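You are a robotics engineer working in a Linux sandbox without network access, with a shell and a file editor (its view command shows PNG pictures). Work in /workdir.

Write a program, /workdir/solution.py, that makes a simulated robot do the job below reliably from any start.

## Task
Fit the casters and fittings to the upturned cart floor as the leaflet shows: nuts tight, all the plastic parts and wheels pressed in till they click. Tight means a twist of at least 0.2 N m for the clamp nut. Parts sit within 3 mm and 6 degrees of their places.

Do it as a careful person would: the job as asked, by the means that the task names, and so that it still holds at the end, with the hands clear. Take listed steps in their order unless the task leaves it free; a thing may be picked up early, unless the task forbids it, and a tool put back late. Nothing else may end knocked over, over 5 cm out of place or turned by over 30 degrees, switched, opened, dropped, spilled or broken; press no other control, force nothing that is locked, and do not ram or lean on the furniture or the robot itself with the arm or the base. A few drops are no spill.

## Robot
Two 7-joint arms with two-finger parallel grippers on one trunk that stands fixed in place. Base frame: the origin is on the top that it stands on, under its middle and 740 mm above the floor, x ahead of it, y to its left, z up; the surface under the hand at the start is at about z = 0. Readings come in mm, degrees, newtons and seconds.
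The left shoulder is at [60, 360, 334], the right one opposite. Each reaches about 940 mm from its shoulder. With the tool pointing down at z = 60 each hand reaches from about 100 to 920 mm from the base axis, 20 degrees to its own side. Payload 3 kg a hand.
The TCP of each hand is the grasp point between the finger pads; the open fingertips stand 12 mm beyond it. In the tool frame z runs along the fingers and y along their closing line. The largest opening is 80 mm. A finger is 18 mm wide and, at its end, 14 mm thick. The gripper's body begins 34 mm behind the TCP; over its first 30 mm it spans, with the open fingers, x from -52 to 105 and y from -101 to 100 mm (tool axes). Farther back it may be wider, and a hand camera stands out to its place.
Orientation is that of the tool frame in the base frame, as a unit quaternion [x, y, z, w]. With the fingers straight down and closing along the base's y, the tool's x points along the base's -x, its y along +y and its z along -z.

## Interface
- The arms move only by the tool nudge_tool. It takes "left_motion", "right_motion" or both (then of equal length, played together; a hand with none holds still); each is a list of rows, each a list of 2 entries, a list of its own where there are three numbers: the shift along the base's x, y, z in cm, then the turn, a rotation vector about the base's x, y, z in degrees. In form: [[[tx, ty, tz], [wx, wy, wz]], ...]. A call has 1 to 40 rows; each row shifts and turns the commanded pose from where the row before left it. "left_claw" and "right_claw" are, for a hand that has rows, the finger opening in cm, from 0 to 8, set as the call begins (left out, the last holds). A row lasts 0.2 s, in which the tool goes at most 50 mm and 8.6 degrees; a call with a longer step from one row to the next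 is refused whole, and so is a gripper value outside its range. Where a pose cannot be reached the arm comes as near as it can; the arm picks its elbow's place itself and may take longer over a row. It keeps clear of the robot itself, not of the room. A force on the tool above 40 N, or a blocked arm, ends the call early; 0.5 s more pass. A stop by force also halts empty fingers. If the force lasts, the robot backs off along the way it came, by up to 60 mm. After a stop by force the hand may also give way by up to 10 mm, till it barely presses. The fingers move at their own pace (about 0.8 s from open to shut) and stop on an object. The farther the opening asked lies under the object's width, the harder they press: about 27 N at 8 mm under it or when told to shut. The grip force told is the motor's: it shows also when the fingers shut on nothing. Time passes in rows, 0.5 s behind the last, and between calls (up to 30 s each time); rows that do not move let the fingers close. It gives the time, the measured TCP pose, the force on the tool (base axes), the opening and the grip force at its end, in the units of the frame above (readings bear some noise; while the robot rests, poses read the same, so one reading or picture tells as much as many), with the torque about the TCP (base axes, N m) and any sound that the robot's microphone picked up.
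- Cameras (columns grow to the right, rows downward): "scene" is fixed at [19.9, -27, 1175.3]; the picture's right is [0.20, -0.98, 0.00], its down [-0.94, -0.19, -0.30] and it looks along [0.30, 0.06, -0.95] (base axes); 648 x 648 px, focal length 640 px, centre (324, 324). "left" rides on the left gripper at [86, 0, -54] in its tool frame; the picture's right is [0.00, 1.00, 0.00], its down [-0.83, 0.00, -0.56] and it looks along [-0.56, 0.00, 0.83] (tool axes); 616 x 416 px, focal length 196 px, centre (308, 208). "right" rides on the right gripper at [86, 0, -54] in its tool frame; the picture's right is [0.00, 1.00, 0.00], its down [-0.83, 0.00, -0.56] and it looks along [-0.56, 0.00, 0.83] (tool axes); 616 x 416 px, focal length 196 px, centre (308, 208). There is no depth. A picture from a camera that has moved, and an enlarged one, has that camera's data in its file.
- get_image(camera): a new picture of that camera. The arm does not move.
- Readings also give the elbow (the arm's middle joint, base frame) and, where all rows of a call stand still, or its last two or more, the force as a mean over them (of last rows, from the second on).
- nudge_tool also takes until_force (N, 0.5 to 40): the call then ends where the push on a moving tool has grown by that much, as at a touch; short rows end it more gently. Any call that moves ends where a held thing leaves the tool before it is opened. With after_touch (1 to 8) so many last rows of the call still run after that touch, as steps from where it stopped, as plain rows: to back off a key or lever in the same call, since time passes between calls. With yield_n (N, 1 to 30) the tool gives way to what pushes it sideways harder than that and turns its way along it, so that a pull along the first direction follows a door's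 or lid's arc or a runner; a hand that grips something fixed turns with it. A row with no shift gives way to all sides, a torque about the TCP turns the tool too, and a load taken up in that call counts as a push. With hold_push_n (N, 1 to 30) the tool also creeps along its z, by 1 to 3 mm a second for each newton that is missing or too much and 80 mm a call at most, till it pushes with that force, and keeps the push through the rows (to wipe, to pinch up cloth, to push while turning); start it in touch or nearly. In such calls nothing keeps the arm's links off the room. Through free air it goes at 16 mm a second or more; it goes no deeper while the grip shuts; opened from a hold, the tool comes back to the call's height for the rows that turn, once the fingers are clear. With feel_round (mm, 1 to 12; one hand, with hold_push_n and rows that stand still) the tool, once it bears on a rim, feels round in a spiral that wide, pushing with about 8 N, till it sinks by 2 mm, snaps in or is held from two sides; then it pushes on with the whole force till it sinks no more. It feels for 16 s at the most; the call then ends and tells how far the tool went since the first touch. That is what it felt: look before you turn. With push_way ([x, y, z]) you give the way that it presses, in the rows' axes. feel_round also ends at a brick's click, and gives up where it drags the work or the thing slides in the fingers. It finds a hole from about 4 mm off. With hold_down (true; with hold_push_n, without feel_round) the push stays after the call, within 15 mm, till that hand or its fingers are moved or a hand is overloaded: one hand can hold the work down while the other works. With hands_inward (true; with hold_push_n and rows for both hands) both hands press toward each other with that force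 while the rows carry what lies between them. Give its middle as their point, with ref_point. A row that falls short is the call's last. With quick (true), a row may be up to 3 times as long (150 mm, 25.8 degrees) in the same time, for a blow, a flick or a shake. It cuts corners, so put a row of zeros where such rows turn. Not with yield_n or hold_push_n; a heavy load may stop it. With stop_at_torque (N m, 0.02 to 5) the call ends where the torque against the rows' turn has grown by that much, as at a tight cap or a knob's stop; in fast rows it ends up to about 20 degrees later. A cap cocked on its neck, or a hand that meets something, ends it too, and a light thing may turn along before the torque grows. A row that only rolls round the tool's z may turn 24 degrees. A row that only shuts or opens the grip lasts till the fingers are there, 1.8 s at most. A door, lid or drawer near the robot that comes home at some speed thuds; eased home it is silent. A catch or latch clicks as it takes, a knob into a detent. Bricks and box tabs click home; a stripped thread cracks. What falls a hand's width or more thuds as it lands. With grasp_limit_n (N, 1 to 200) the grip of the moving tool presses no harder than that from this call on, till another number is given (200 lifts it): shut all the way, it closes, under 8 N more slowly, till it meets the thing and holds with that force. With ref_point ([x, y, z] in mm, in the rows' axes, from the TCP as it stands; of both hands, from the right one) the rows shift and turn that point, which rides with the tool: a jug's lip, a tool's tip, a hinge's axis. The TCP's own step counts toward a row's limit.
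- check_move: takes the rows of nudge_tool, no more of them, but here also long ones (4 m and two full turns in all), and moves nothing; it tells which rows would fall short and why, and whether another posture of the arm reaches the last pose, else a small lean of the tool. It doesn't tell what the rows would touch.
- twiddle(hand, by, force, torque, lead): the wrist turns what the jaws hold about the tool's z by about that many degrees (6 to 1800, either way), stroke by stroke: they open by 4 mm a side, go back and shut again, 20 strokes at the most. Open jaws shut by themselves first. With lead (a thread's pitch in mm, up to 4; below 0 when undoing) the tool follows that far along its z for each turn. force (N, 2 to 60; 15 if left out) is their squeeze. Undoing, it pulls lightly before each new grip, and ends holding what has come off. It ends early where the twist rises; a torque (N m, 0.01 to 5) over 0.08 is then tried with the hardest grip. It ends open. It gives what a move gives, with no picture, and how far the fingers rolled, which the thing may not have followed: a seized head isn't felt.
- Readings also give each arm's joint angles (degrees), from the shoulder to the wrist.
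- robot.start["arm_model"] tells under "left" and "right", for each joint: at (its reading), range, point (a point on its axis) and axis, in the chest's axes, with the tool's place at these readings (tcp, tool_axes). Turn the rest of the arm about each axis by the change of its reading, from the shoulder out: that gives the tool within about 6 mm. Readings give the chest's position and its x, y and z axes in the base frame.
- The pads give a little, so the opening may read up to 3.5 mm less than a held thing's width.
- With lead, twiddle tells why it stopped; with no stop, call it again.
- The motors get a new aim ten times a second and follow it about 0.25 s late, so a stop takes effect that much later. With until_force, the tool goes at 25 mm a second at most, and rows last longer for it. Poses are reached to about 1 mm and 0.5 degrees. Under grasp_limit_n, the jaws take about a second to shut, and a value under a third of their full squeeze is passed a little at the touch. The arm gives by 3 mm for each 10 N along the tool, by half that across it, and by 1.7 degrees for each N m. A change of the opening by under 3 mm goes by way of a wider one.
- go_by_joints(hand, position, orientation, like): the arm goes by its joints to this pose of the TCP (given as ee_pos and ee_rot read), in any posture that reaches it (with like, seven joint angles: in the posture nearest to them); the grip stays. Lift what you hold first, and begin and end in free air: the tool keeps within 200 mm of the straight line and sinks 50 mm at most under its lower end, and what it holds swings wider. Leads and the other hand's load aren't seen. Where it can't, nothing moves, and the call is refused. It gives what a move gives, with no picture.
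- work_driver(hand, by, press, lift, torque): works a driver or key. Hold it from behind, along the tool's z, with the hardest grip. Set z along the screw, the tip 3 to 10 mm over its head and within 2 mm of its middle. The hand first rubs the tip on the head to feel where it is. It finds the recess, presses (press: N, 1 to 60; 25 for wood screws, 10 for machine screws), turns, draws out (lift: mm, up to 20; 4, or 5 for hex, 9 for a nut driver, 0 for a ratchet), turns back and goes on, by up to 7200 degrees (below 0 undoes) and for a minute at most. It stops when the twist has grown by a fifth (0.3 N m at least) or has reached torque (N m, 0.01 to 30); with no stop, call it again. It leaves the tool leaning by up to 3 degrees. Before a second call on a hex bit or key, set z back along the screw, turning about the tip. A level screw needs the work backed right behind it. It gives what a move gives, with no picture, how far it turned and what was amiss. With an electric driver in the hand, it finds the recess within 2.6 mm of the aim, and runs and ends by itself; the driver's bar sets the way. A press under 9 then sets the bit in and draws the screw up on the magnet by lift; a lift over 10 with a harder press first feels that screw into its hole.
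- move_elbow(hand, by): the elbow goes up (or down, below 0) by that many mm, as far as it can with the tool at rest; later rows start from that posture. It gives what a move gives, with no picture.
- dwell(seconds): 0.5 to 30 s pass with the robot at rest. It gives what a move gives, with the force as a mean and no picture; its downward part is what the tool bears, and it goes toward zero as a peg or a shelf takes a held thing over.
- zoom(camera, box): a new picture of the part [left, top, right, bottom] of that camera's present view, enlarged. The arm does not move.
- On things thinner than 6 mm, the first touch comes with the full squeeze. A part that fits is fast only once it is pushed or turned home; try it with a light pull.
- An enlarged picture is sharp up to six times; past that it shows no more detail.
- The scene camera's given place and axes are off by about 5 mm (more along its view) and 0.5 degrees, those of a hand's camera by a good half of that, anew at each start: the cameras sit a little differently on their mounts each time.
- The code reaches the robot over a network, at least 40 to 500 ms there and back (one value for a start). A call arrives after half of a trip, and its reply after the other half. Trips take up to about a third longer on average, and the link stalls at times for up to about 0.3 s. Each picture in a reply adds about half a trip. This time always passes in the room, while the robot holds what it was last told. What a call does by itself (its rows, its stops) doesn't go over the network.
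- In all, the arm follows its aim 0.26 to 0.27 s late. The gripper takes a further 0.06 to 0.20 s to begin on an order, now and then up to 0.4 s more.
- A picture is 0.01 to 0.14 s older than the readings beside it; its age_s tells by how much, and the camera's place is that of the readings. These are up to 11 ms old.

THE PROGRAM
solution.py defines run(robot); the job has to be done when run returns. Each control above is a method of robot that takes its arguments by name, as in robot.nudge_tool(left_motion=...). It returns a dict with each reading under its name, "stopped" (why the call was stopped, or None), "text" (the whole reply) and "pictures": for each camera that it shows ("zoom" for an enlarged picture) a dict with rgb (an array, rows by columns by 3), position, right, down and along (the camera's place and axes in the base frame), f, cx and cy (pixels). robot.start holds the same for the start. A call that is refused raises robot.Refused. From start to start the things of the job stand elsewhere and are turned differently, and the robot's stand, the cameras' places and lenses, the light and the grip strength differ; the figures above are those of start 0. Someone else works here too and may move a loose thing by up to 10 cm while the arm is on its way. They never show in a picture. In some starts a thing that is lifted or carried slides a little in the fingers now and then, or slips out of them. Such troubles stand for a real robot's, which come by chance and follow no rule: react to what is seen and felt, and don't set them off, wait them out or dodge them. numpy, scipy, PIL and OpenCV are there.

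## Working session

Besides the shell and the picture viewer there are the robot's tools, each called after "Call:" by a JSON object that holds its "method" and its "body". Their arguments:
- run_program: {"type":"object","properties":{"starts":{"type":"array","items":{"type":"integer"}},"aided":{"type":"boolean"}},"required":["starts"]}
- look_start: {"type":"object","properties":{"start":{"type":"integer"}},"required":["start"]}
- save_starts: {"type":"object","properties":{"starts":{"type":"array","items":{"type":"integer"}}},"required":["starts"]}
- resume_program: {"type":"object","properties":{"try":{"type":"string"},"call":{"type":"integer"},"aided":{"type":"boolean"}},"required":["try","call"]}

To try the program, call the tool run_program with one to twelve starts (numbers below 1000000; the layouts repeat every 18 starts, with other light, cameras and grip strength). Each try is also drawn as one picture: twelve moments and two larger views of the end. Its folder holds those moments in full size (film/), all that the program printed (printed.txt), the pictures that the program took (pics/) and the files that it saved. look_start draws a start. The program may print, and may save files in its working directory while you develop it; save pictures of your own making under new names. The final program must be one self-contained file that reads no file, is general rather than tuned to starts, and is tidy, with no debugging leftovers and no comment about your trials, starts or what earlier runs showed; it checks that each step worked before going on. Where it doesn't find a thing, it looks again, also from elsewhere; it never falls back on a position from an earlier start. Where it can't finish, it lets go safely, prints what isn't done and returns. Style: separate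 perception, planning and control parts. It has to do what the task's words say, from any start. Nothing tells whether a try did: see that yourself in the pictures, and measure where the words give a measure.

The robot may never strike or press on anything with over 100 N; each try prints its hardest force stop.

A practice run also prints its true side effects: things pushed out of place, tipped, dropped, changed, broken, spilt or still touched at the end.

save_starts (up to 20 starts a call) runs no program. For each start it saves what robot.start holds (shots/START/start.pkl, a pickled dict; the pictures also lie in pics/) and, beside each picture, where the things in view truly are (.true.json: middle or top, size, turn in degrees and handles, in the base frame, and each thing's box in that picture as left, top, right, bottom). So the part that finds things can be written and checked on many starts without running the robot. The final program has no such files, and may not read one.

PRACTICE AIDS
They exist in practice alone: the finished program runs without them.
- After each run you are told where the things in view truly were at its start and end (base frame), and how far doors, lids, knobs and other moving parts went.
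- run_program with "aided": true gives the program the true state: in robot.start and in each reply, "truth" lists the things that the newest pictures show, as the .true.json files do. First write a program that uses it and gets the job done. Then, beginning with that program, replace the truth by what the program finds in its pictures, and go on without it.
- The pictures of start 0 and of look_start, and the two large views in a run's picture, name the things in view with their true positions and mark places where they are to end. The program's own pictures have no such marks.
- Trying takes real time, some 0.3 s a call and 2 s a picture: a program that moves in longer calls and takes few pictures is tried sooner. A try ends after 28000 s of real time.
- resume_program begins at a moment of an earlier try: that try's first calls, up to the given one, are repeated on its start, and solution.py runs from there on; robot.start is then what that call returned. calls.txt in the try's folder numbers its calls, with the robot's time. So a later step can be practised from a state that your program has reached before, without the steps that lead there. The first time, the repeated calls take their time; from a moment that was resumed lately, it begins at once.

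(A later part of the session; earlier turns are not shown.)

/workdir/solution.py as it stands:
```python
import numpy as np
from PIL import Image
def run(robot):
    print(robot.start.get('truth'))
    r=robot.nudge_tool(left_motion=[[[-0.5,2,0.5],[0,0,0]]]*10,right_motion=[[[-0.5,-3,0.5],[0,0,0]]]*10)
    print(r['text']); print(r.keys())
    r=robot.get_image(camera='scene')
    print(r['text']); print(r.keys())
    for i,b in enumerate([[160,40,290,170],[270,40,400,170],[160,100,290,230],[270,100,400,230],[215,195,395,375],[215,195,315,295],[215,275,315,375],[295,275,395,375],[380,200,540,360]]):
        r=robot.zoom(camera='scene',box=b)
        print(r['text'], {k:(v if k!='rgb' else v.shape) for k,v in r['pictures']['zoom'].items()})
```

Call:
{"method": "run_program", "body": {"starts": [2], "aided": true}}

```text
start 2: the program ran to its end; ended at 9 s after 11 calls; force stops 0; side effects: none; picture: runs/003_start2/film.png
truly, at the start (base frame, mm): axle rail middle [391.0, 520.0, 7.0], turned -90.0 degrees; axle rail middle [547.0, 497.0, 7.0], turned -109.0 degrees; caster fork middle [195.0, 193.0, 20.0], turned -102.0 degrees; caster fork middle [311.0, 266.0, 20.0], turned -75.0 degrees; caster fork middle [435.0, 293.0, 20.0], turned -44.0 degrees; caster fork middle [240.0, 428.0, 20.0], turned 106.0 degrees; canister ring middle [483.0, -98.0, 14.0], turned -91.0 degrees; door catch middle [370.0, -125.0, 13.0], turned -8.0 degrees; door catch middle [279.0, -424.0, 13.0], turned 81.0 degrees; pivot bush middle [453.0, -183.0, 12.0], turned 11.0 degrees; pivot bush middle [338.0, -404.0, 12.0], turned -143.0 degrees; clamp nut middle [158.0, -5.0, 11.0], turned 60.0 degrees; clamp nut middle [221.0, 131.0, 11.0], turned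 -58.0 degrees; clamp nut middle [359.0, -294.0, 11.0], turned 88.0 degrees; clamp nut middle [567.0, -212.0, 11.0], turned -2.0 degrees; small wheel middle [141.0, -150.0, 25.0], turned 10.0 degrees
truly, at the end (base frame, mm): axle rail middle [391.0, 520.0, 7.0], turned -90.0 degrees; axle rail middle [547.0, 497.0, 7.0], turned -109.0 degrees; caster fork middle [195.0, 193.0, 20.0], turned -102.0 degrees; caster fork middle [311.0, 266.0, 20.0], turned -75.0 degrees; caster fork middle [435.0, 293.0, 20.0], turned -44.0 degrees; caster fork middle [240.0, 428.0, 20.0], turned 106.0 degrees; canister ring middle [483.0, -98.0, 14.0], turned -91.0 degrees; door catch middle [370.0, -125.0, 13.0], turned -8.0 degrees; door catch middle [279.0, -424.0, 13.0], turned 81.0 degrees; pivot bush middle [453.0, -183.0, 12.0], turned 11.0 degrees; pivot bush middle [338.0, -404.0, 12.0], turned -143.0 degrees; clamp nut middle [158.0, -5.0, 11.0], turned 60.0 degrees; clamp nut middle [221.0, 131.0, 11.0], turned -58.0 degrees; clamp nut middle [359.0, -294.0, 11.0], turned 88.0 degrees; clamp nut middle [567.0, -212.0, 11.0], turned -2.0 degrees; small wheel middle [141.0, -150.0, 25.0], turned 10.0 degrees
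308.6, 'cx': 817.5, 'cy': 1415.6, 'age_s': 0.028, 'rgb': (648, 648, 3)}
4.98 times; it has an f, cx and cy of its own {'position': array([ -10.5,   54.4, 1229.4]), 'right': array([-0.0304, -0.9995,  0.    ]), 'down': array([-0.9679,  0.0294, -0.2494]), 'along': array([ 0.2493, -0.0076, -0.9684]), 'f': 3308.6, 'cx': 269.2, 'cy': 1415.6, 'age_s': 0.045, 'rgb': (648, 648, 3)}
4.98 times; it has an f, cx and cy of its own {'position': array([ -10.5,   54.4, 1229.4]), 'right': array([-0.0304, -0.9995,  0.    ]), 'down': array([-0.9679,  0.0294, -0.2494]), 'along': array([ 0.2493, -0.0076, -0.9684]), 'f': 3308.6, 'cx': 817.5, 'cy': 1116.6, 'age_s': 0.029, 'rgb': (648, 648, 3)}
4.98 times; it has an f, cx and cy of its own {'position': array([ -10.5,   54.4, 1229.4]), 'right': array([-0.0304, -0.9995,  0.    ]), 'down': array([-0.9679,  0.0294, -0.2494]), 'along': array([ 0.2493, -0.0076, -0.9684]), 'f': 3308.6, 'cx': 269.2, 'cy': 1116.6, 'age_s': 0.047, 'rgb': (648, 648, 3)}
3.60 times; it has an f, cx and cy of its own {'position': array([ -10.5,   54.4, 1229.4]), 'right': array([-0.0304, -0.9995,  0.    ]), 'down': array([-0.9679,  0.0294, -0.2494]), 'along': array([ 0.2493, -0.0076, -0.9684]), 'f': 2389.5, 'cx': 392.4, 'cy': 464.4, 'age_s': 0.044, 'rgb': (648, 648, 3)}
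6.48 times; it has an f, cx and cy of its own {'position': array([ -10.5,   54.4, 1229.4]), 'right': array([-0.0304, -0.9995,  0.    ]), 'down': array([-0.9679,  0.0294, -0.2494]), 'along': array([ 0.2493, -0.0076, -0.9684]), 'f': 4301.2, 'cx': 706.3, 'cy': 835.9, 'age_s': 0.029, 'rgb': (648, 648, 3)}
6.48 times; it has an f, cx and cy of its own {'position': array([ -10.5,   54.4, 1229.4]), 'right': array([-0.0304, -0.9995,  0.    ]), 'down': array([-0.9679,  0.0294, -0.2494]), 'along': array([ 0.2493, -0.0076, -0.9684]), 'f': 4301.2, 'cx': 706.3, 'cy': 317.5, 'age_s': 0.023, 'rgb': (648, 648, 3)}
6.48 times; it has an f, cx and cy of its own {'position': array([ -10.5,   54.4, 1229.4]), 'right': array([-0.0304, -0.9995,  0.    ]), 'down': array([-0.9679,  0.0294, -0.2494]), 'along': array([ 0.2493, -0.0076, -0.9684]), 'f': 4301.2, 'cx': 187.9, 'cy': 317.5, 'age_s': 0.037, 'rgb': (648, 648, 3)}
4.05 times; it has an f, cx and cy of its own {'position': array([ -10.5,   54.4, 1229.4]), 'right': array([-0.0304, -0.9995,  0.    ]), 'down': array([-0.9679,  0.0294, -0.2494]), 'along': array([ 0.2493, -0.0076, -0.9684]), 'f': 2688.2, 'cx': -226.8, 'cy': 502.2, 'age_s': 0.031, 'rgb': (648, 648, 3)}
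```

```bash
cd /workdir; ls runs/003_start2 runs/003_start2/*/; cat runs/003_start2/calls.txt; head -c 6000 runs/003_start2/printed.txt
cat > tile.py <<'E'
import sys
from PIL import Image, ImageDraw
out=sys.argv[1]; cols=int(sys.argv[2]); fs=sys.argv[3:]
ims=[Image.open(f).convert('RGB') for f in fs]
w=max(i.width for i in ims); h=max(i.height for i in ims)
rows=(len(ims)+cols-1)//cols
M=Image.new('RGB',(w*cols,h*rows))
for k,(i,f) in enumerate(zip(ims,fs)):
    ImageDraw.Draw(i).text((3,3),f.split('/')[-1],fill=(255,0,0))
    M.paste(i,(w*(k%cols),h*(k//cols)))
M.save(out)
E
```

```text
runs/003_start2:
calls.txt
film
film.png
pics
printed.txt
solution.py

runs/003_start2/film/:
00_0s.png
01_0s.png
02_3s.png
03_3s.png
04_3s.png
05_3s.png
06_8s.png
07_8s.png
08_8s.png
09_8s.png
10_9s.png
11_9s.png

runs/003_start2/pics/:
000_left.json
000_left.png
000_right.json
000_right.png
000_scene.json
000_scene.png
002_scene.json
002_scene.png
003_zoom.json
003_zoom.png
004_zoom.json
004_zoom.png
005_zoom.json
005_zoom.png
006_zoom.json
006_zoom.png
007_zoom.json
007_zoom.png
008_zoom.json
008_zoom.png
009_zoom.json
009_zoom.png
010_zoom.json
010_zoom.png
011_zoom.json
011_zoom.png
1 2.8 s nudge_tool
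2 3.1 s get_image
3 3.7 s zoom
4 4.3 s zoom
5 4.8 s zoom
6 5.4 s zoom
7 5.9 s zoom
8 6.5 s zoom
9 7.0 s zoom
10 7.6 s zoom
11 8.2 s zoom
[{'name': 'axle rail', 'centre': [391.0, 520.0, 7.0], 'size': [268.0, 40.0, 14.0], 'yaw': -90.0, 'tilt': 0, 'foot_top_z': [0.0, 14.0]}, {'name': 'axle rail', 'centre': [547.0, 497.0, 7.0], 'size': [268.0, 40.0, 14.0], 'yaw': -109.0, 'tilt': 0, 'foot_top_z': [0.0, 14.0]}, {'name': 'caster fork', 'centre': [195.0, 193.0, 20.0], 'size': [34.0, 90.0, 40.0], 'yaw': -102.0, 'tilt': 0, 'foot_top_z': [0.0, 40.0]}, {'name': 'caster fork', 'centre': [311.0, 266.0, 20.0], 'size': [34.0, 90.0, 40.0], 'yaw': -75.0, 'tilt': 0, 'foot_top_z': [0.0, 40.0]}, {'name': 'caster fork', 'centre': [435.0, 293.0, 20.0], 'size': [34.0, 90.0, 40.0], 'yaw': -44.0, 'tilt': 0, 'foot_top_z': [0.0, 40.0]}, {'name': 'caster fork', 'centre': [240.0, 428.0, 20.0], 'size': [34.0, 90.0, 40.0], 'yaw': 106.0, 'tilt': 0, 'foot_top_z': [0.0, 40.0]}, {'name': 'canister ring', 'centre': [483.0, -98.0, 14.0], 'size': [102.0, 102.0, 28.0], 'yaw': -91.0, 'tilt': 0, 'foot_top_z': [0.0, 28.0]}, {'name': 'door catch', 'centre': [370.0, -125.0, 13.0], 'size': [38.0, 16.0, 25.0], 'yaw': -8.0, 'tilt': 0, 'foot_top_z': [0.0, 25.0]}, {'name': 'door catch', 'centre': [279.0, -424.0, 13.0], 'size': [38.0, 16.0, 25.0], 'yaw': 81.0, 'tilt': 0, 'foot_top_z': [0.0, 25.0]}, {'name': 'pivot bush', 'centre': [453.0, -183.0, 12.0], 'size': [18.0, 18.0, 24.0], 'yaw': 11.0, 'tilt': 0, 'foot_top_z': [0.0, 24.0]}, {'name': 'pivot bush', 'centre': [338.0, -404.0, 12.0], 'size': [18.0, 18.0, 24.0], 'yaw': -143.0, 'tilt': 0, 'foot_top_z': [0.0, 24.0]}, {'name': 'clamp nut', 'centre': [158.0, -5.0, 11.0], 'size': [26.0, 26.0, 22.0], 'yaw': 60.0, 'tilt': 0, 'foot_top_z': [0.0, 22.0]}, {'name': 'clamp nut', 'centre':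 [221.0, 131.0, 11.0], 'size': [26.0, 26.0, 22.0], 'yaw': -58.0, 'tilt': 0, 'foot_top_z': [0.0, 22.0]}, {'name': 'clamp nut', 'centre': [359.0, -294.0, 11.0], 'size': [26.0, 26.0, 22.0], 'yaw': 88.0, 'tilt': 0, 'foot_top_z': [0.0, 22.0]}, {'name': 'clamp nut', 'centre': [567.0, -212.0, 11.0], 'size': [26.0, 26.0, 22.0], 'yaw': -2.0, 'tilt': 0, 'foot_top_z': [0.0, 22.0]}, {'name': 'small wheel', 'centre': [141.0, -150.0, 25.0], 'size': [34.0, 49.0, 49.0], 'yaw': 10.0, 'tilt': 0, 'foot_top_z': [0.0, 49.0]}]
time_s: 2.8
left_ee_pos: [454.5, 642.7, 300.8]
left_ee_rot: [0.0, 1.0, -0.001, 0.0]
left_contact_force: [0.2, 0.1, -0.3]
left_moment: [0.03, 0.03, -0.02]
left_gripper_width: 80.3
left_gripper_force: 0.1
left_joint angles: [-20.8, -8.8, -14.5, 133.2, -2.6, 55.4, -33.7]
left_elbow: [80.5, 388.4, 660.5]
right_ee_pos: [487.3, -346.8, 344.3]
right_ee_rot: [-0.001, 1.0, 0.002, 0.0]
right_contact_force: [-0.5, -0.1, -1.1]
right_moment: [0.0, 0.02, -0.05]
right_gripper_width: 79.9
right_gripper_force: 0.0
right_joint angles: [17.6, -22.2, -14.7, 139.3, -6.1, 62.3, 6.7]
right_elbow: [22.4, -395.8, 655.4]
left joints allow a turn about the tool's z of: [180.0, -150.0]
right joints allow a turn about the tool's z of: [120.0, -260.0]
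chest position: [0.3, -0.2, 334.1]
chest axes: [[1.0, 0.0, 0.0], [0.0, 1.0, 0.0], [0.0, 0.0, 1.0]]
dict_keys(['stopped', 'text', 'time_s', 'left_ee_pos', 'left_ee_rot', 'left_contact_force', 'left_moment', 'left_gripper_width', 'left_gripper_force', 'left_joint angles', 'left_elbow', 'right_ee_pos', 'right_ee_rot', 'right_contact_force', 'right_moment', 'right_gripper_width', 'right_gripper_force', 'right_joint angles', 'right_elbow', "left joints allow a turn about the tool's z of", "right joints allow a turn about the tool's z of", 'chest position', 'chest axes', 'truth', 'pictures'])
taken
dict_keys(['stopped', 'text', 'taken', 'truth', 'pictures'])
4.98 times; it has an f, cx and cy of its own {'position': array([ -10.5,   54.4, 1229.4]), 'right': array([-0.0304, -0.9995,  0.    ]), 'down': array([-0.9679,  0.0294, -0.2494]), 'along': array([ 0.2493, -0.0076, -0.9684]), 'f': 3308.6, 'cx': 817.5, 'cy': 1415.6, 'age_s': 0.028, 'rgb': (648, 648, 3)}
4.98 times; it has an f, cx and cy of its own {'position': array([ -10.5,   54.4, 1229.4]), 'right': array([-0.0304, -0.9995,  0.    ]), 'down': array([-0.9679,  0.0294, -0.2494]), 'along': array([ 0.2493, -0.0076, -0.9684]), 'f': 3308.6, 'cx': 269.2, 'cy': 1415.6, 'age_s': 0.045, 'rgb': (648, 648, 3)}
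4.98 times; it has an f, cx and cy of its own {'position': array([ -10.5,   54.4, 1229.4]), 'right': array([-0.0304, -0.9995,  0.    ]), 'down': array([-0.9679,  0.0294, -0.2494]), 'along': array([ 0.2493, -0.0076, -0.9684]), 'f': 3308.6, 'cx': 817.5, 'cy': 1116.6, 'age_s': 0.029, 'rgb': (648, 648, 3)}
4.98 times; it has an f, cx and cy of its own {'position': array([ -10.5,   54.4, 1229.4]), 'right': array([-0.0304, -0.9995,  0.    ]), 'down': array([-0.9679,  0.0294, -0.2494]), 'along': array([ 0.2493, -0.0076, -0.9684]), 'f': 3308.6, 'cx': 269.2, 'cy': 1116.6, 'age_s': 0.047, 'rgb': (648, 648, 3)}
3.60 times; it has an f, cx and cy of its own {'position': array([ -10.5,   54.4, 1229.4]), 'right': array([-0.0304, -0.9995,  0.    ]), 'down': array([-0.9679,  0.0294, -0.2494]), 'along': array([ 0.2493, -0.0076, -0.9684]), 'f': 2389.5, 'cx': 392.4, 'cy': 464.4, 'age_s': 0.044, 'rgb': (648, 648, 3)}
6.48 times; it has an f, cx and cy of its own {'position': array([ -10.5,   54.4, 1229.4]), 'right': array([-0.0304, -0.9995,  0.    ]), 'down': array([-0.9679,  0.0294, -0.2494]), 'along': array([ 0.2493, -0.0076, -0.9684]), 'f': 4301.2, 'cx': 706.3, 'cy': 835.9, 'age_s': 0.029, 'rgb': (648, 648, 3)}
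6.48 times; it has an f, cx and cy of its own {'position': array([ -10.5,   54.4, 1229.4]), 'right': array([-0.0304, -0.9995,  0.    ]), 'down': array([-0.9679,  0.0294, -0.2494]), 'along': array([ 0.2493, -0.0076, -0.9684]), 'f': 4301.2, 'cx': 706.3, 'cy': 317.5, 'age_s': 0.023, 'rgb': (648, 648, 3)}
6.48 times; it has an f, cx and cy of its own {'position': array([ -10.5,   54.4, 1229.4]), 'right': array([-0.0304, -0.9995,  0.    ]), 'down': array([-0.9679,  0.0294, -0.2494]), 'along': array([ 0.2493, -0.0076, -0.9684]), 'f': 4301.2, 'cx': 187.9, 'cy': 317.5, 'age_s': 0.037, 'rgb': (648, 648, 
```

```bash
cd /workdir; P=runs/003_start2/pics; python3 tile.py view/a.png 2 $P/003_zoom.png $P/004_zoom.png $P/005_zoom.png $P/006_zoom.png;  python3 tile.py view/b.png 3 $P/007_zoom.png $P/008_zoom.png $P/009_zoom.png $P/010_zoom.png $P/011_zoom.png $P/002_scene.png
```

```text
(no output)
```

View /workdir/view/a.png

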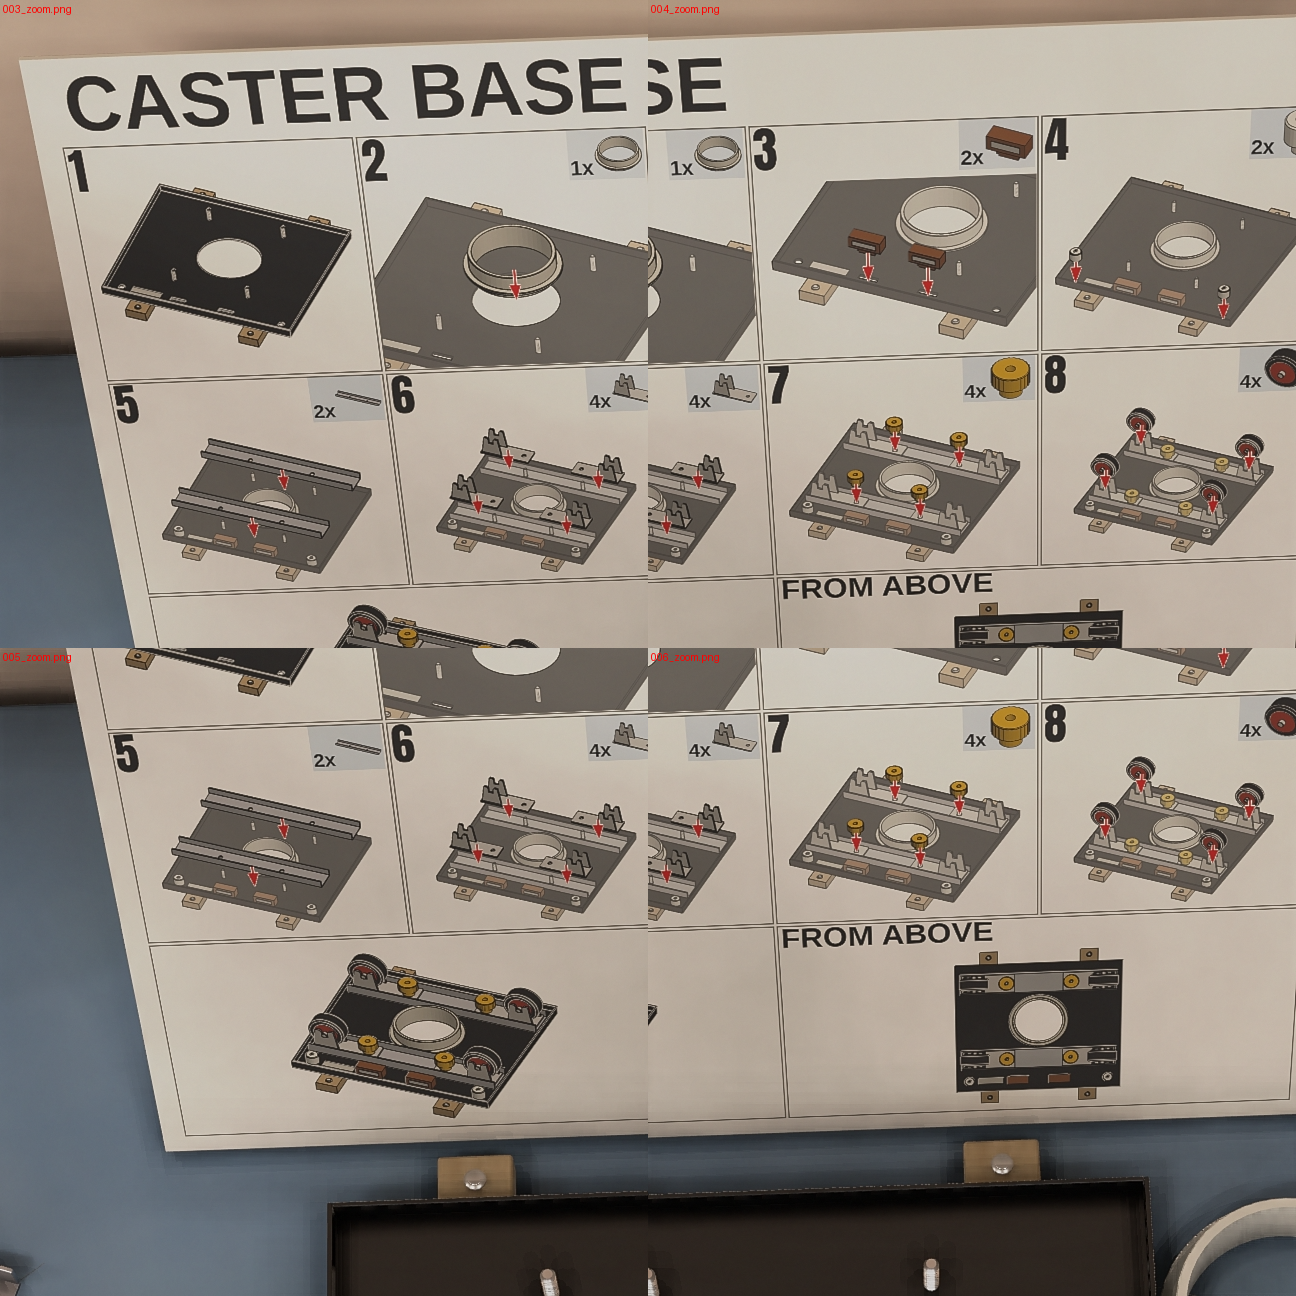

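View /workdir/view/b.png

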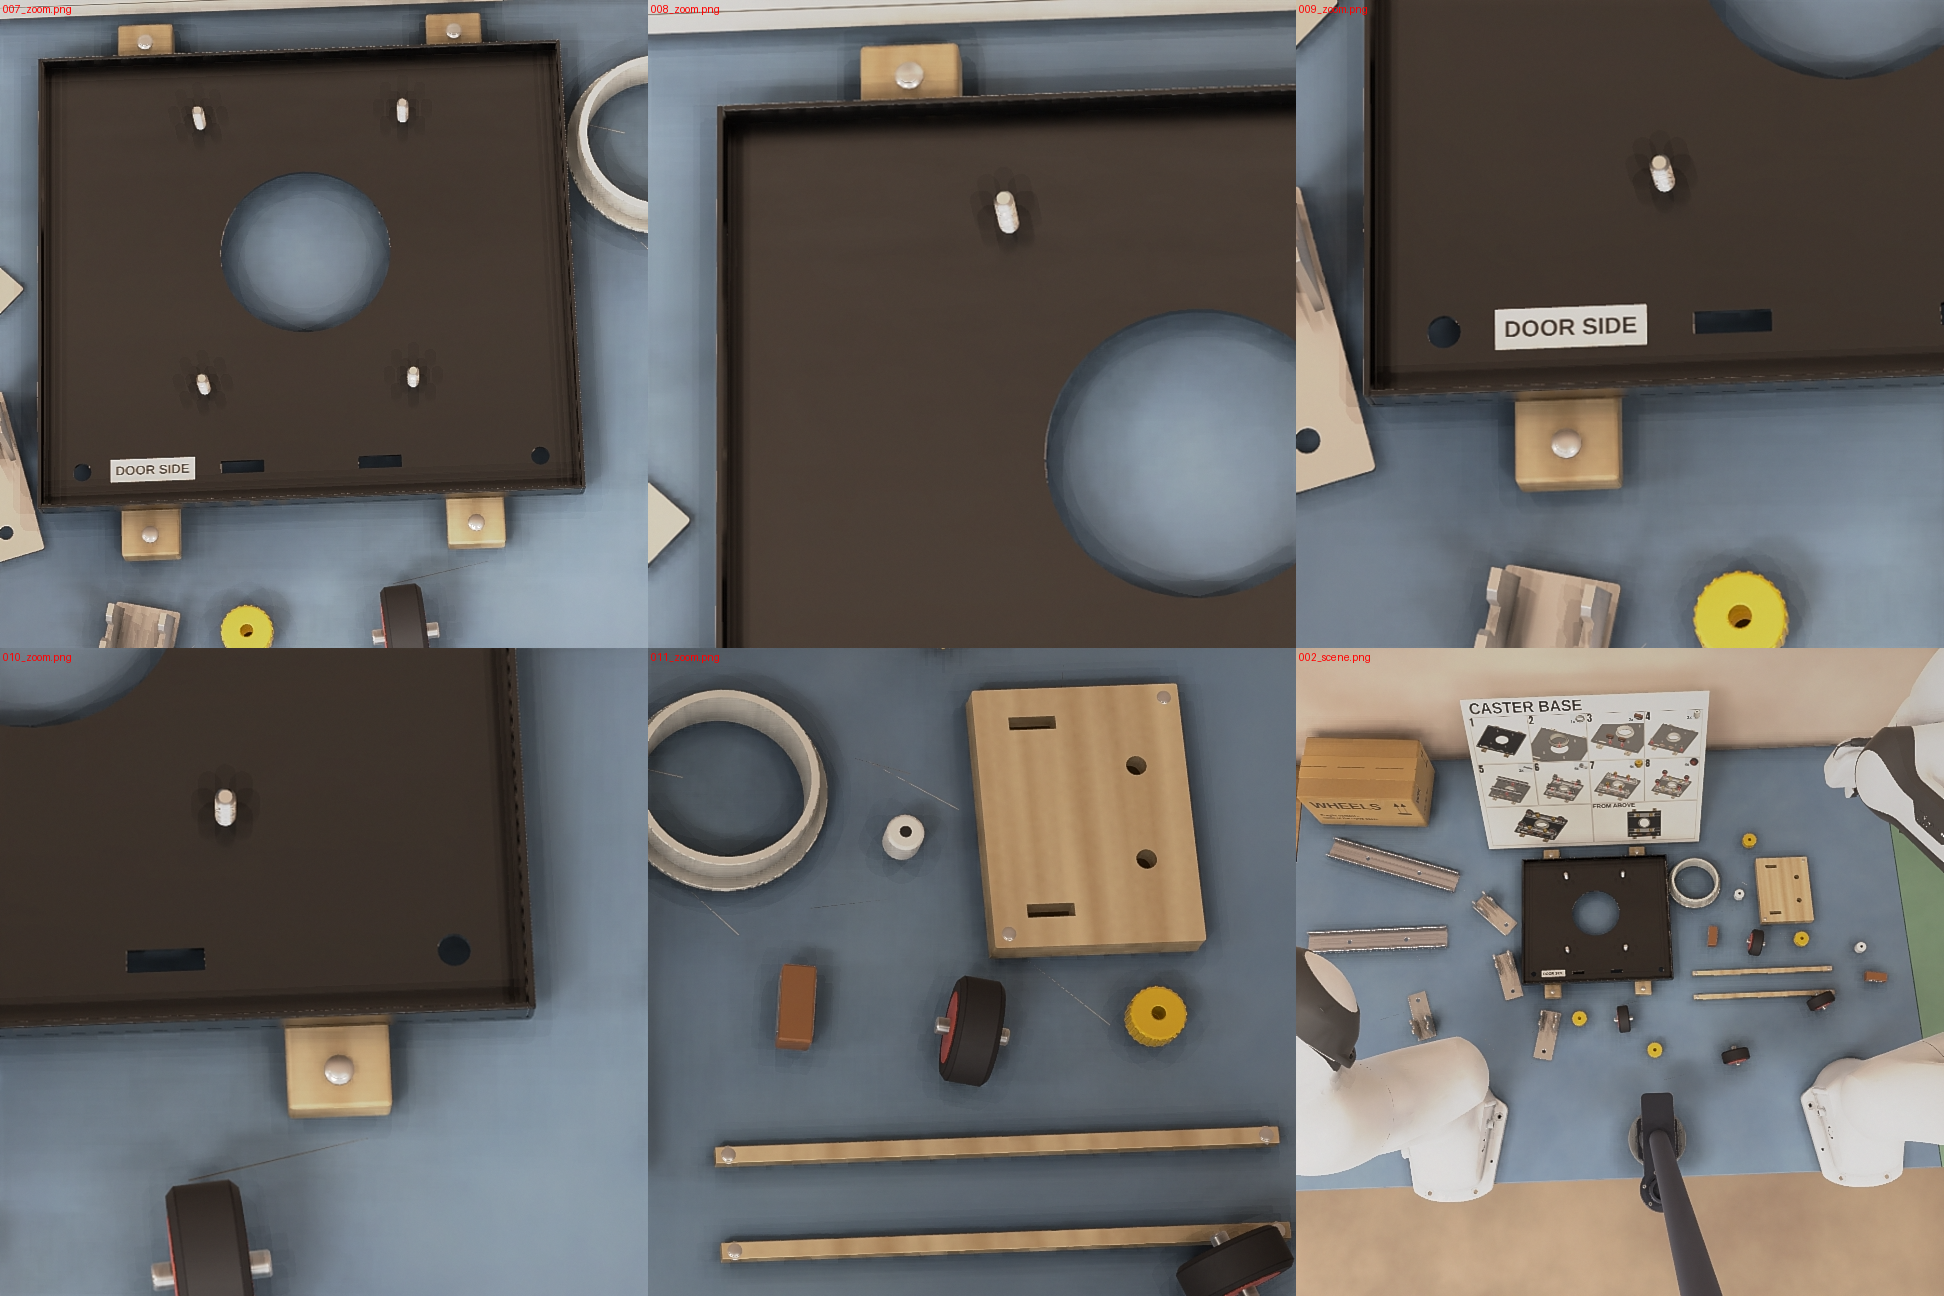

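View /workdir/runs/003_start2/film.png

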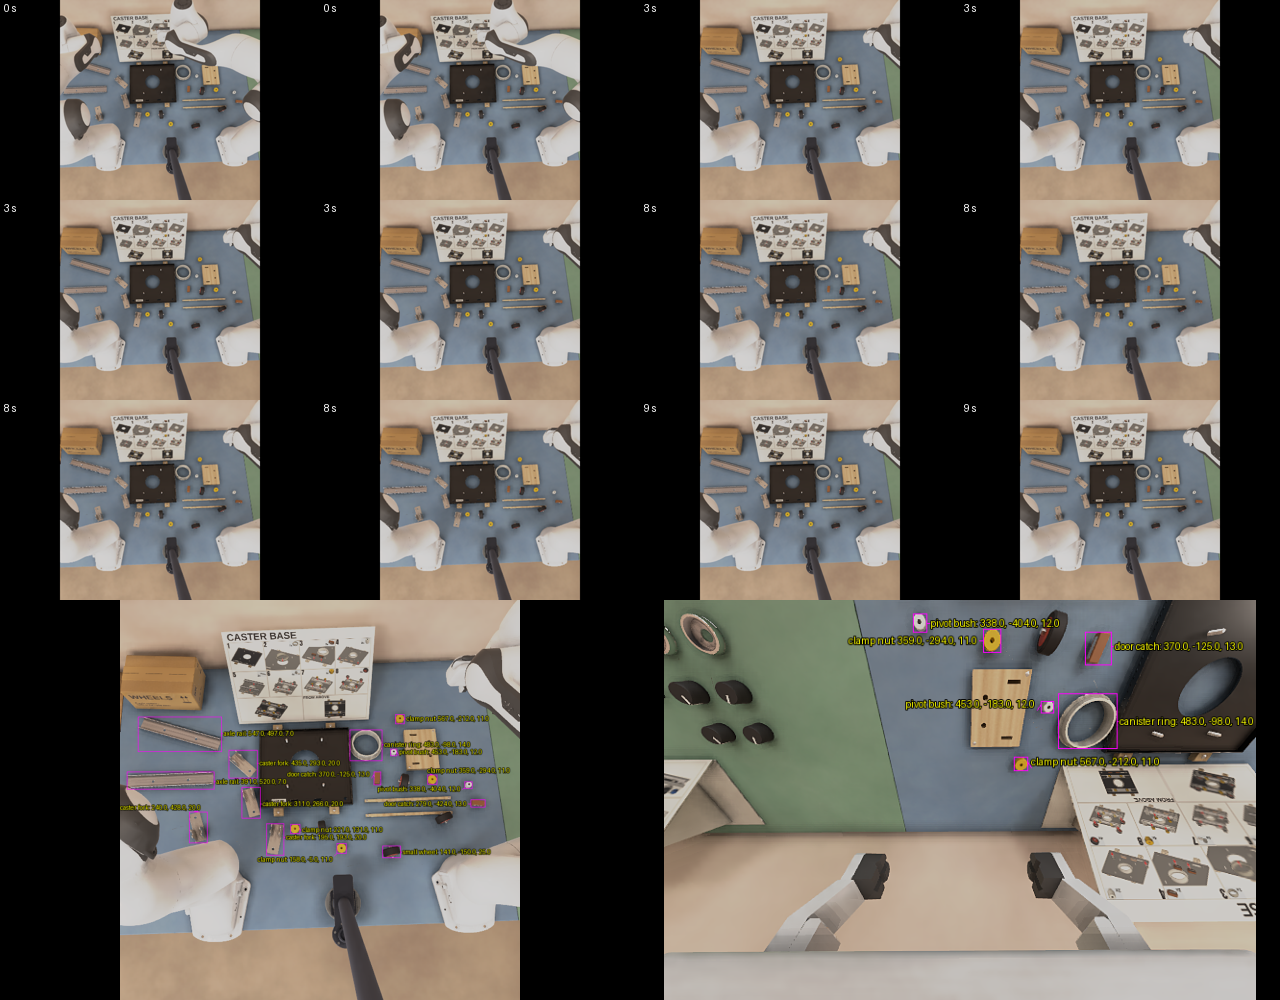

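```bash
cd /workdir; cat > lst.py <<'E'
import json
for s in range(18):
    T={}
    for c in ('scene','left','right'):
        d=json.load(open(f'shots/{s}/pics/000_{c}.true.json'))
        for k in d:
            if k not in('time_s','things'): print('KEY',k,d[k])
        for t in d['things']:
            T[(t['name'],tuple(t['centre']))]=t
    print(s,len(T),'; '.join(f"{t['name'].split()[-1]} {int(t['centre'][0])},{int(t['centre'][1])},{int(t['centre'][2])} y{int(t['yaw'])}"+(f" TILT{t['tilt']}" if t['tilt'] else '') for k,t in sorted(T.items())))
E
python3 lst.py
```

```text
0 16 rail 386,425,7 y-96; rail 462,415,7 y-90; ring 455,-104,14 y-89; fork 250,519,20 y-102; fork 265,374,20 y16; fork 579,365,20 y-117; nut 396,-337,11 y36; nut 541,-183,11 y154; nut 541,-73,11 y-65; catch 209,-161,13 y-153; catch 646,-309,13 y1; bush 185,-229,12 y146; bush 209,26,12 y132; wheel 132,-69,25 y86; wheel 173,98,25 y17; wheel 339,-168,25 y100
1 16 rail 421,393,7 y-79; rail 522,443,7 y95; ring 493,-142,14 y-93; fork 203,244,20 y3; fork 206,99,20 y73; fork 262,574,20 y21; fork 291,435,20 y175; nut 210,-197,11 y47; nut 288,-101,11 y165; nut 479,-435,11 y98; catch 572,-348,13 y162; catch 657,-186,13 y144; bush 168,-347,12 y-2; bush 503,-365,12 y35; wheel 138,-160,25 y-6; wheel 274,-395,25 y-145
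2 16 rail 391,520,7 y-90; rail 547,497,7 y-109; ring 483,-98,14 y-91; fork 195,193,20 y-102; fork 240,428,20 y106; fork 311,266,20 y-75; fork 435,293,20 y-44; nut 158,-5,11 y60; nut 221,131,11 y-58; nut 359,-294,11 y88; nut 567,-212,11 y-2; catch 279,-424,13 y81; catch 370,-125,13 y-8; bush 338,-404,12 y-143; bush 453,-183,12 y11; wheel 141,-150,25 y10
3 16 rail 272,623,7 y-168; rail 400,418,7 y-91; ring 433,-113,14 y-68; fork 182,366,20 y168; fork 231,241,20 y-65; fork 256,367,20 y-20; fork 521,453,20 y57; nut 72,-63,11 y-176; nut 197,-150,11 y-11; nut 219,22,11 y180; nut 313,-355,11 y109; catch 571,-198,13 y2; catch 656,-196,13 y-114; bush 189,-209,9 y58 TILT90; bush 510,-254,20 y78; wheel 241,107,25 y-39
4 16 rail 387,274,7 y89; rail 479,232,7 y-99; ring 419,-304,14 y-167; fork 173,183,20 y-164; fork 195,-116,20 y179; fork 218,43,20 y134; fork 269,357,20 y-132; nut 146,-260,11 y96; nut 202,-272,11 y-24; nut 375,-612,11 y6; nut 437,-125,11 y-156; catch 351,-394,13 y-169; bush 189,-367,12 y5; bush 514,-286,12 y3; wheel 222,-204,25 y-61; wheel 336,-474,25 y142
5 16 rail 399,354,7 y-92; rail 461,358,7 y-90; ring 462,-171,14 y-36; fork 268,346,20 y-164; fork 304,218,20 y-38; fork 305,462,20 y-99; fork 567,372,20 y49; nut 164,71,11 y126; nut 177,-129,11 y-46; nut 455,-448,11 y-113; catch 245,-350,13 y-83; catch 363,-467,13 y53; bush 328,-109,12 y-24; bush 400,-411,12 y102; wheel 140,-43,25 y163; wheel 240,36,25 y8
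6 16 rail 375,374,7 y-79; rail 536,428,7 y-66; ring 454,-186,14 y-90; fork 189,460,20 y145; fork 265,266,20 y-118; fork 387,564,20 y-103; nut 118,6,11 y112; nut 249,-118,11 y-171; nut 359,-257,11 y107; nut 539,-221,11 y-76; catch 374,-119,13 y-74; catch 584,-360,13 y-140; bush 365,-468,12 y-80; wheel 246,-49,25 y36; wheel 342,-195,25 y127; wheel 357,-368,25 y64
7 16 rail 373,426,7 y-88; rail 493,380,7 y-83; ring 446,-140,14 y-100; fork 210,188,20 y-163; fork 256,446,20 y-92; fork 259,345,20 y-156; fork 275,584,20 y108; nut 173,-253,11 y105; nut 178,-185,11 y-4; nut 345,-111,11 y-20; nut 442,-346,11 y-74; catch 584,-179,13 y-118; catch 594,-375,13 y115; bush 312,-237,12 y-99; bush 544,-123,12 y163; wheel 374,-301,25 y-141
8 16 rail 392,401,7 y-91; rail 461,308,7 y-90; ring 440,-237,14 y-83; fork 131,225,20 y-23; fork 176,66,20 y-104; fork 277,214,20 y161; fork 555,335,20 y-18; nut 196,-18,11 y-61; nut 345,-257,11 y52; nut 474,-493,11 y11; nut 552,-252,11 y28; catch 233,-520,13 y52; catch 281,-296,8 y-87 TILT90; bush 179,-317,12 y178; bush 646,-343,12 y-115; wheel 648,-270,25 y-72
9 16 rail 376,406,7 y-95; rail 495,382,7 y-86; ring 482,-104,14 y153; fork 148,165,20 y-79; fork 166,54,20 y-66; fork 188,508,20 y-162; fork 271,316,20 y64; nut 184,-185,11 y8; nut 256,-69,11 y1; nut 364,-60,11 y-89; nut 417,-357,11 y71; catch 99,-239,13 y151; catch 375,-187,13 y179; bush 519,-363,12 y-143 TILT180; bush 672,-223,12 y19; wheel 433,86,25 y-154
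10 16 rail 415,411,7 y-90; rail 519,472,7 y-97; ring 436,-107,14 y-169; fork 267,90,20 y37; fork 285,358,20 y-121; fork 307,572,20 y-92; fork 310,462,20 y3; nut 115,-226,11 y-36; nut 333,-317,11 y37; nut 350,-216,11 y-10; nut 597,-177,11 y-68; catch 185,5,13 y170; catch 669,-226,13 y71; bush 466,-336,12 y147; bush 561,-51,12 y-11 TILT180; wheel 192,-166,25 y-138
11 16 rail 340,411,7 y4; rail 444,183,7 y-101; ring 404,-307,14 y148; fork 180,260,20 y-39; fork 183,82,20 y-174; fork 314,289,20 y-153; fork 319,114,20 y-109; nut 215,-565,11 y-150; nut 346,-463,11 y30; nut 404,-588,11 y77; nut 702,-399,11 y-75; catch 279,-269,13 y-146; catch 577,-526,13 y-58; bush 202,-371,12 y-179; bush 286,-595,12 y-59; wheel 209,-86,25 y60
12 16 rail 346,272,7 y70; rail 462,146,7 y-90; ring 444,-319,14 y-160; fork 120,-13,20 y-162; fork 161,275,20 y-173; fork 234,73,20 y153; fork 550,222,20 y31; nut 193,-248,11 y-140; nut 194,-168,11 y-113; nut 361,-599,11 y-38; nut 539,-315,11 y1; catch 585,-366,13 y-133; catch 598,-450,13 y0; bush 187,-347,12 y110; bush 345,-333,12 y-12; wheel 306,-265,25 y-114
13 16 rail 399,396,7 y-92; rail 497,412,7 y-104; ring 449,-105,14 y-103; fork 162,149,20 y100; fork 240,329,20 y59; fork 244,486,20 y-154; fork 363,595,20 y-116; nut 206,-151,11 y10; nut 221,-369,11 y123; nut 341,-193,11 y11; nut 583,-308,11 y59; catch 616,-185,13 y35; bush 344,-242,12 y-62 TILT180; bush 348,-56,12 y38; wheel 116,-53,25 y-13; wheel 262,-61,25 y176
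14 16 rail 380,375,7 y-99; rail 504,362,7 y-89; ring 481,-107,14 y105; fork 125,170,20 y-166; fork 256,313,20 y-109; fork 260,527,20 y24; fork 457,79,20 y21; nut 169,-204,11 y78; nut 222,8,11 y-61; nut 569,-258,11 y-132; nut 681,-174,11 y-6; catch 284,-216,8 y-90 TILT90; catch 375,-89,13 y32; bush 333,-230,12 y-131; bush 429,-387,12 y98; wheel 378,-165,25 y-89
15 16 rail 355,185,7 y-91; rail 504,274,7 y-126; ring 473,-357,14 y171; fork 164,-139,20 y-152; fork 196,254,20 y70; fork 245,382,20 y15; fork 267,152,20 y137; nut 216,-320,11 y149; nut 363,-470,11 y176; nut 403,-126,11 y-159; nut 543,-523,11 y150; catch 277,-480,8 y-82 TILT90; catch 434,-266,13 y-149; bush 360,-610,12 y137; bush 489,-255,12 y176; wheel 580,-426,25 y-120
16 16 rail 373,397,7 y88; rail 540,365,7 y90; ring 455,-218,14 y85; fork 179,147,20 y-175; fork 260,318,20 y78; fork 269,449,20 y-166; fork 303,190,20 y16; nut 247,32,11 y-162; nut 353,-192,11 y-125; nut 568,-514,11 y-20; nut 633,-311,11 y-132; catch 263,-168,13 y-10; catch 336,-369,13 y14; bush 548,-257,12 y-20; bush 599,-398,12 y-93; wheel 379,-460,25 y145
17 16 rail 418,177,7 y99; rail 508,290,7 y-89; ring 477,-330,14 y-99; fork 184,258,20 y-99; fork 235,-131,20 y112; fork 296,92,20 y-9; nut 181,-198,11 y-63; nut 246,-253,11 y16; nut 370,-347,11 y-35; nut 567,-399,11 y-96; catch 463,-400,8 y157 TILT90; catch 493,-596,13 y-102; bush 334,-470,9 y-57 TILT90; bush 616,-433,12 y116; wheel 353,-621,25 y-37; wheel 432,-133,25 y109
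```

```bash
cd /workdir; mkdir -p dev; cat > dev/base0.py <<'E'
import numpy as np, time, pickle
from scipy.spatial.transform import Rotation as Rot
R0=np.diag([-1.,1,-1])
def Rz(a): return Rot.from_euler('z',a,degrees=True).as_matrix()
def Ry(a): return Rot.from_euler('y',a,degrees=True).as_matrix()
def Rx(a): return Rot.from_euler('x',a,degrees=True).as_matrix()
def ori(yaw,pitch=0): return Rz(yaw)@R0@Ry(pitch)
class B:
    def __init__(s,robot):
        s.r=robot; s.st=robot.start; s.log=[]
        if 'left_ee_pos' not in s.st: s.st=robot.dwell(seconds=0.5)
    def pose(s,h): return np.array(s.st[h+'_ee_pos']),Rot.from_quat(s.st[h+'_ee_rot']).as_matrix()
    def rows(s,h,p,R=None,v=40,w=8):
        p0,Ra=s.pose(h)
        if R is None: R=Ra
        d=np.array(p,float)-p0; rv=Rot.from_matrix(R@Ra.T).as_rotvec(degrees=True)
        n=int(max(1,np.ceil(np.linalg.norm(d)/v),np.ceil(np.linalg.norm(rv)/w)))
        return [[(d/n/10).tolist(),(rv/n).tolist()]]*n
    def go(s,h,p,R=None,v=40,w=8,claw=None,still=0,**k):
        rows=s.rows(h,p,R,v,w)+[[[0,0,0],[0,0,0]]]*still
        if claw is not None: k[h+'_claw']=claw/10
        for i in range(0,len(rows),40):
            s.st=s.r.nudge_tool(**{h+'_motion':rows[i:i+40]},**k)
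            if s.st['stopped']: print('STOP',s.st['stopped']); break
        return s.st
    def grip(s,h,wd,**k):
        s.st=s.r.nudge_tool(**{h+'_motion':[[[0,0,0],[0,0,0]]],h+'_claw':wd/10},**k); return s.st
    def say(s,h,tag=''):
        st=s.st
        print(tag,st['time_s'],st[h+'_ee_pos'],st[h+'_ee_rot'],'F',st[h+'_contact_force'],'M',st[h+'_moment'],'w',st[h+'_gripper_width'],st[h+'_gripper_force'],st['stopped'],{k:v for k,v in st.items() if not k.startswith(('left','right','chest','time_s','text','truth','pictures','stopped','arm_model'))})
    def pic(s,cam,tag=''):
        p=s.r.get_image(camera=cam)['pictures'][cam]; s.rec(cam,p,tag); return p
    def rec(s,cam,p,tag):
        s.log.append(dict(p,cam=cam,tag=tag,pose={h:s.pose(h) for h in('left','right')},width={h:s.st[h+'_gripper_width'] for h in('left','right')}))
    def zoom(s,h,pt,rad,tag='',cam=None):
        cam=cam or h
        p,R=s.pose(h); c=p+R@[86.3,0,-53.6]
        A=np.array([R@[0,1,0],R@[-.8268,0,-.5625],R@[-.5625,0,.8268]])
        q=A@(np.array(pt)-c); u=308+195.9*q[0]/q[2]; v=208+195.9*q[1]/q[2]
        hh=min(208,max(195.9*rad/q[2],34.7)); hw=hh*616/416
        u=np.clip(u,hw,616-hw); v=np.clip(v,hh,416-hh)
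        z=s.r.zoom(camera=cam,box=[int(u-hw),int(v-hh),int(u+hw),int(v+hh)])['pictures']['zoom']; s.rec(cam,z,tag); return z
    def save(s): pickle.dump(s.log,open('log.pkl','wb'))
E
cat > dev/e1.py <<'E'
def run(robot):
    b=B(robot); t0=time.time()
    import os; print(os.getcwd(), os.path.exists('/workdir/dev'))
    b.go('left',[400,400,250],ori(0)); b.go('right',[400,-200,250],ori(0))
    r=robot.check_move(right_motion=[[[-30,20,-20],[0,0,0]],[[0,0,0],[0,0,170]],[[0,0,0],[0,0,170]],[[90,0,0],[0,0,0]]]); print(r)
    def views(h,pt,rad,yaws,tag,zt=62):
        for y in yaws:
            R=ori(y)
            b.go(h,np.array([pt[0],pt[1],zt])-R@[-25,0,0]*1.0,R,still=2); b.say(h,tag)
            b.zoom(h,pt,rad,tag)
        R=ori(yaws[-1])
        b.go(h,np.array([pt[0],pt[1],zt+5])-R@[80,0,0],R,still=2); b.zoom(h,pt,rad,tag+'top')
        b.go(h,b.pose(h)[0]+[0,0,60])
    b.go('right',[359,-294,130])
    views('right',[359,-294,11],20,[0],'nut')
    views('right',[338,-404,12],18,[0],'bush')
    views('right',[279,-424,13],24,[-9,81,171][:2]+[-9,-99],'catch')
    b.go('right',[141+60,-150,130],ori(10))
    views('right',[141,-150,25],36,[100,10],'wheel',75)
    b.go('right',[483,-98,130],ori(0))
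    views('right',[483,-98,14],60,[0],'ring')
    b.go('right',[400,-300,250],ori(0))
    b.go('left',[195,193,130],ori(-12))
    views('left',[195,193,20],45,[-12,-102],'fork',65)
    b.go('left',[391,520,130],ori(0))
    views('left',[391,520,7],45,[0],'rail')
    views('left',[391,400,7],35,[0,90],'railend',65)
    b.save(); print('real',time.time()-t0)
E
cat dev/base0.py dev/e1.py > solution.py
```

```text
(no output)
```

Call:
{"method": "run_program", "body": {"starts": [2]}}

```text
start 2: the program ran to its end; ended at 82 s after 61 calls; force stops 0; side effects: none; picture: runs/004_start2/film.png
truly, at the start (base frame, mm): axle rail middle [391.0, 520.0, 7.0], turned -90.0 degrees; axle rail middle [547.0, 497.0, 7.0], turned -109.0 degrees; caster fork middle [195.0, 193.0, 20.0], turned -102.0 degrees; caster fork middle [311.0, 266.0, 20.0], turned -75.0 degrees; caster fork middle [435.0, 293.0, 20.0], turned -44.0 degrees; caster fork middle [240.0, 428.0, 20.0], turned 106.0 degrees; canister ring middle [483.0, -98.0, 14.0], turned -91.0 degrees; door catch middle [370.0, -125.0, 13.0], turned -8.0 degrees; door catch middle [279.0, -424.0, 13.0], turned 81.0 degrees; pivot bush middle [453.0, -183.0, 12.0], turned 11.0 degrees; pivot bush middle [338.0, -404.0, 12.0], turned -143.0 degrees; clamp nut middle [158.0, -5.0, 11.0], turned 60.0 degrees; clamp nut middle [221.0, 131.0, 11.0], turned -58.0 degrees; clamp nut middle [359.0, -294.0, 11.0], turned 88.0 degrees; clamp nut middle [567.0, -212.0, 11.0], turned -2.0 degrees; small wheel middle [141.0, -150.0, 25.0], turned 10.0 degrees
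truly, at the end (base frame, mm): axle rail middle [391.0, 520.0, 7.0], turned -90.0 degrees; axle rail middle [547.0, 497.0, 7.0], turned -109.0 degrees; caster fork middle [195.0, 193.0, 20.0], turned -102.0 degrees; caster fork middle [311.0, 266.0, 20.0], turned -75.0 degrees; caster fork middle [435.0, 293.0, 20.0], turned -44.0 degrees; canister ring middle [483.0, -98.0, 14.0], turned -91.0 degrees; door catch middle [370.0, -125.0, 13.0], turned -8.0 degrees; door catch middle [279.0, -424.0, 13.0], turned 81.0 degrees; pivot bush middle [453.0, -183.0, 12.0], turned 11.0 degrees; pivot bush middle [338.0, -404.0, 12.0], turned -143.0 degrees; clamp nut middle [158.0, -5.0, 11.0], turned 60.0 degrees; clamp nut middle [359.0, -294.0, 11.0], turned 88.0 degrees; clamp nut middle [567.0, -212.0, 11.0], turned -2.0 degrees; small wheel middle [216.0, 50.0, 25.0], turned -85.0 degrees; small wheel middle [353.0, -205.0, 25.0], turned -103.0 degrees; small wheel middle [236.0, -315.0, 25.0], turned 22.0 degrees
/workdir/runs/004_start2 True
{'stopped': None, 'text': "right hand would fall short: row 1, 2, 3, 4 (row 1: the arm would meet the robot's body; short by 29.0 mm and 0.0 degrees; no clear posture reaches the last pose from here)", 'right hand would fall short': "row 1, 2, 3, 4 (row 1: the arm would meet the robot's body; short by 29.0 mm and 0.0 degrees; no clear posture reaches the last pose from here)", 'pictures': {}}
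nut 9.6 [334.8, -294.1, 62.1] [0.0, 1.0, 0.0, 0.0] F [-0.1, -0.1, -0.5] M [0.02, 0.01, 0.01] w 79.9 0.1 None {}
bush 16.2 [312.5, -401.1, 61.5] [0.0, 1.0, 0.0, 0.0] F [-1.4, 0.0, 0.0] M [-0.01, 0.01, 0.01] w 79.9 0.0 None {}
catch 22.5 [303.6, -416.3, 81.0] [0.057, 0.998, 0.0, -0.002] F [0.4, -0.3, -0.7] M [0.0, -0.03, -0.02] w 79.9 0.0 None {}
catch 24.6 [300.8, -422.6, 76.8] [-0.083, 0.997, 0.0, -0.003] F [-0.7, -0.8, 0.7] M [-0.02, 0.02, 0.01] w 79.9 0.0 None {}
catch 26.2 [299.6, -422.5, 75.8] [-0.078, 0.997, 0.0, -0.003] F [0.1, 0.1, -0.7] M [0.02, 0.02, -0.01] w 79.9 0.1 None {}
catch 28.1 [298.5, -420.7, 73.8] [0.023, 1.0, 0.0, -0.003] F [0.3, -0.1, -0.1] M [0.01, -0.03, 0.0] w 79.9 0.1 None {}
wheel 36.6 [268.5, -500.7, 85.1] [0.763, 0.646, 0.0, 0.0] F [0.2, -0.3, 0.3] M [-0.02, -0.01, -0.02] w 79.9 0.1 None {}
wheel 38.2 [268.2, -499.5, 84.5] [0.759, 0.652, -0.002, -0.002] F [0.1, 0.5, 0.4] M [0.01, 0.03, -0.02] w 79.9 0.1 None {}
ring 46.6 [458.8, -96.5, 61.6] [0.0, 1.0, 0.0, 0.001] F [0.1, 0.2, 0.6] M [0.03, -0.03, -0.05] w 79.9 0.0 None {}
fork 57.3 [304.8, 306.9, 196.5] [0.048, 0.999, 0.0, -0.001] F [0.6, 0.3, -0.8] M [0.01, -0.01, -0.04] w 80.3 0.1 None {}
fork 59.0 [304.8, 307.0, 196.5] [0.048, 0.999, 0.0, 0.0] F [0.1, -0.2, -0.4] M [0.01, -0.01, -0.04] w 80.3 0.0 None {}
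rail 66.8 [367.3, 521.7, 61.3] [0.0, 1.0, 0.002, 0.003] F [0.6, -0.4, -0.7] M [0.01, 0.01, 0.01] w 80.3 0.1 None {}
railend 73.4 [364.7, 401.7, 67.0] [-0.001, 1.0, 0.001, -0.004] F [-0.1, -0.8, -0.3] M [-0.02, 0.03, -0.02] w 80.3 0.1 None {}
railend 77.7 [392.4, 374.0, 63.7] [-0.705, 0.709, 0.0, 0.0] F [0.3, -0.3, 0.2] M [-0.03, 0.02, 0.01] w 80.3 0.0 None {}
real 104.96995878219604
```

```bash
cd /workdir; ls runs/004_start2/pics | grep zoom.png | wc -l; python3 tile.py view/a.png 3 $(ls runs/004_start2/pics/*zoom.png | head -12); python3 tile.py view/b.png 3 $(ls runs/004_start2/pics/*zoom.png | tail -n +13)
```

```text
22
```

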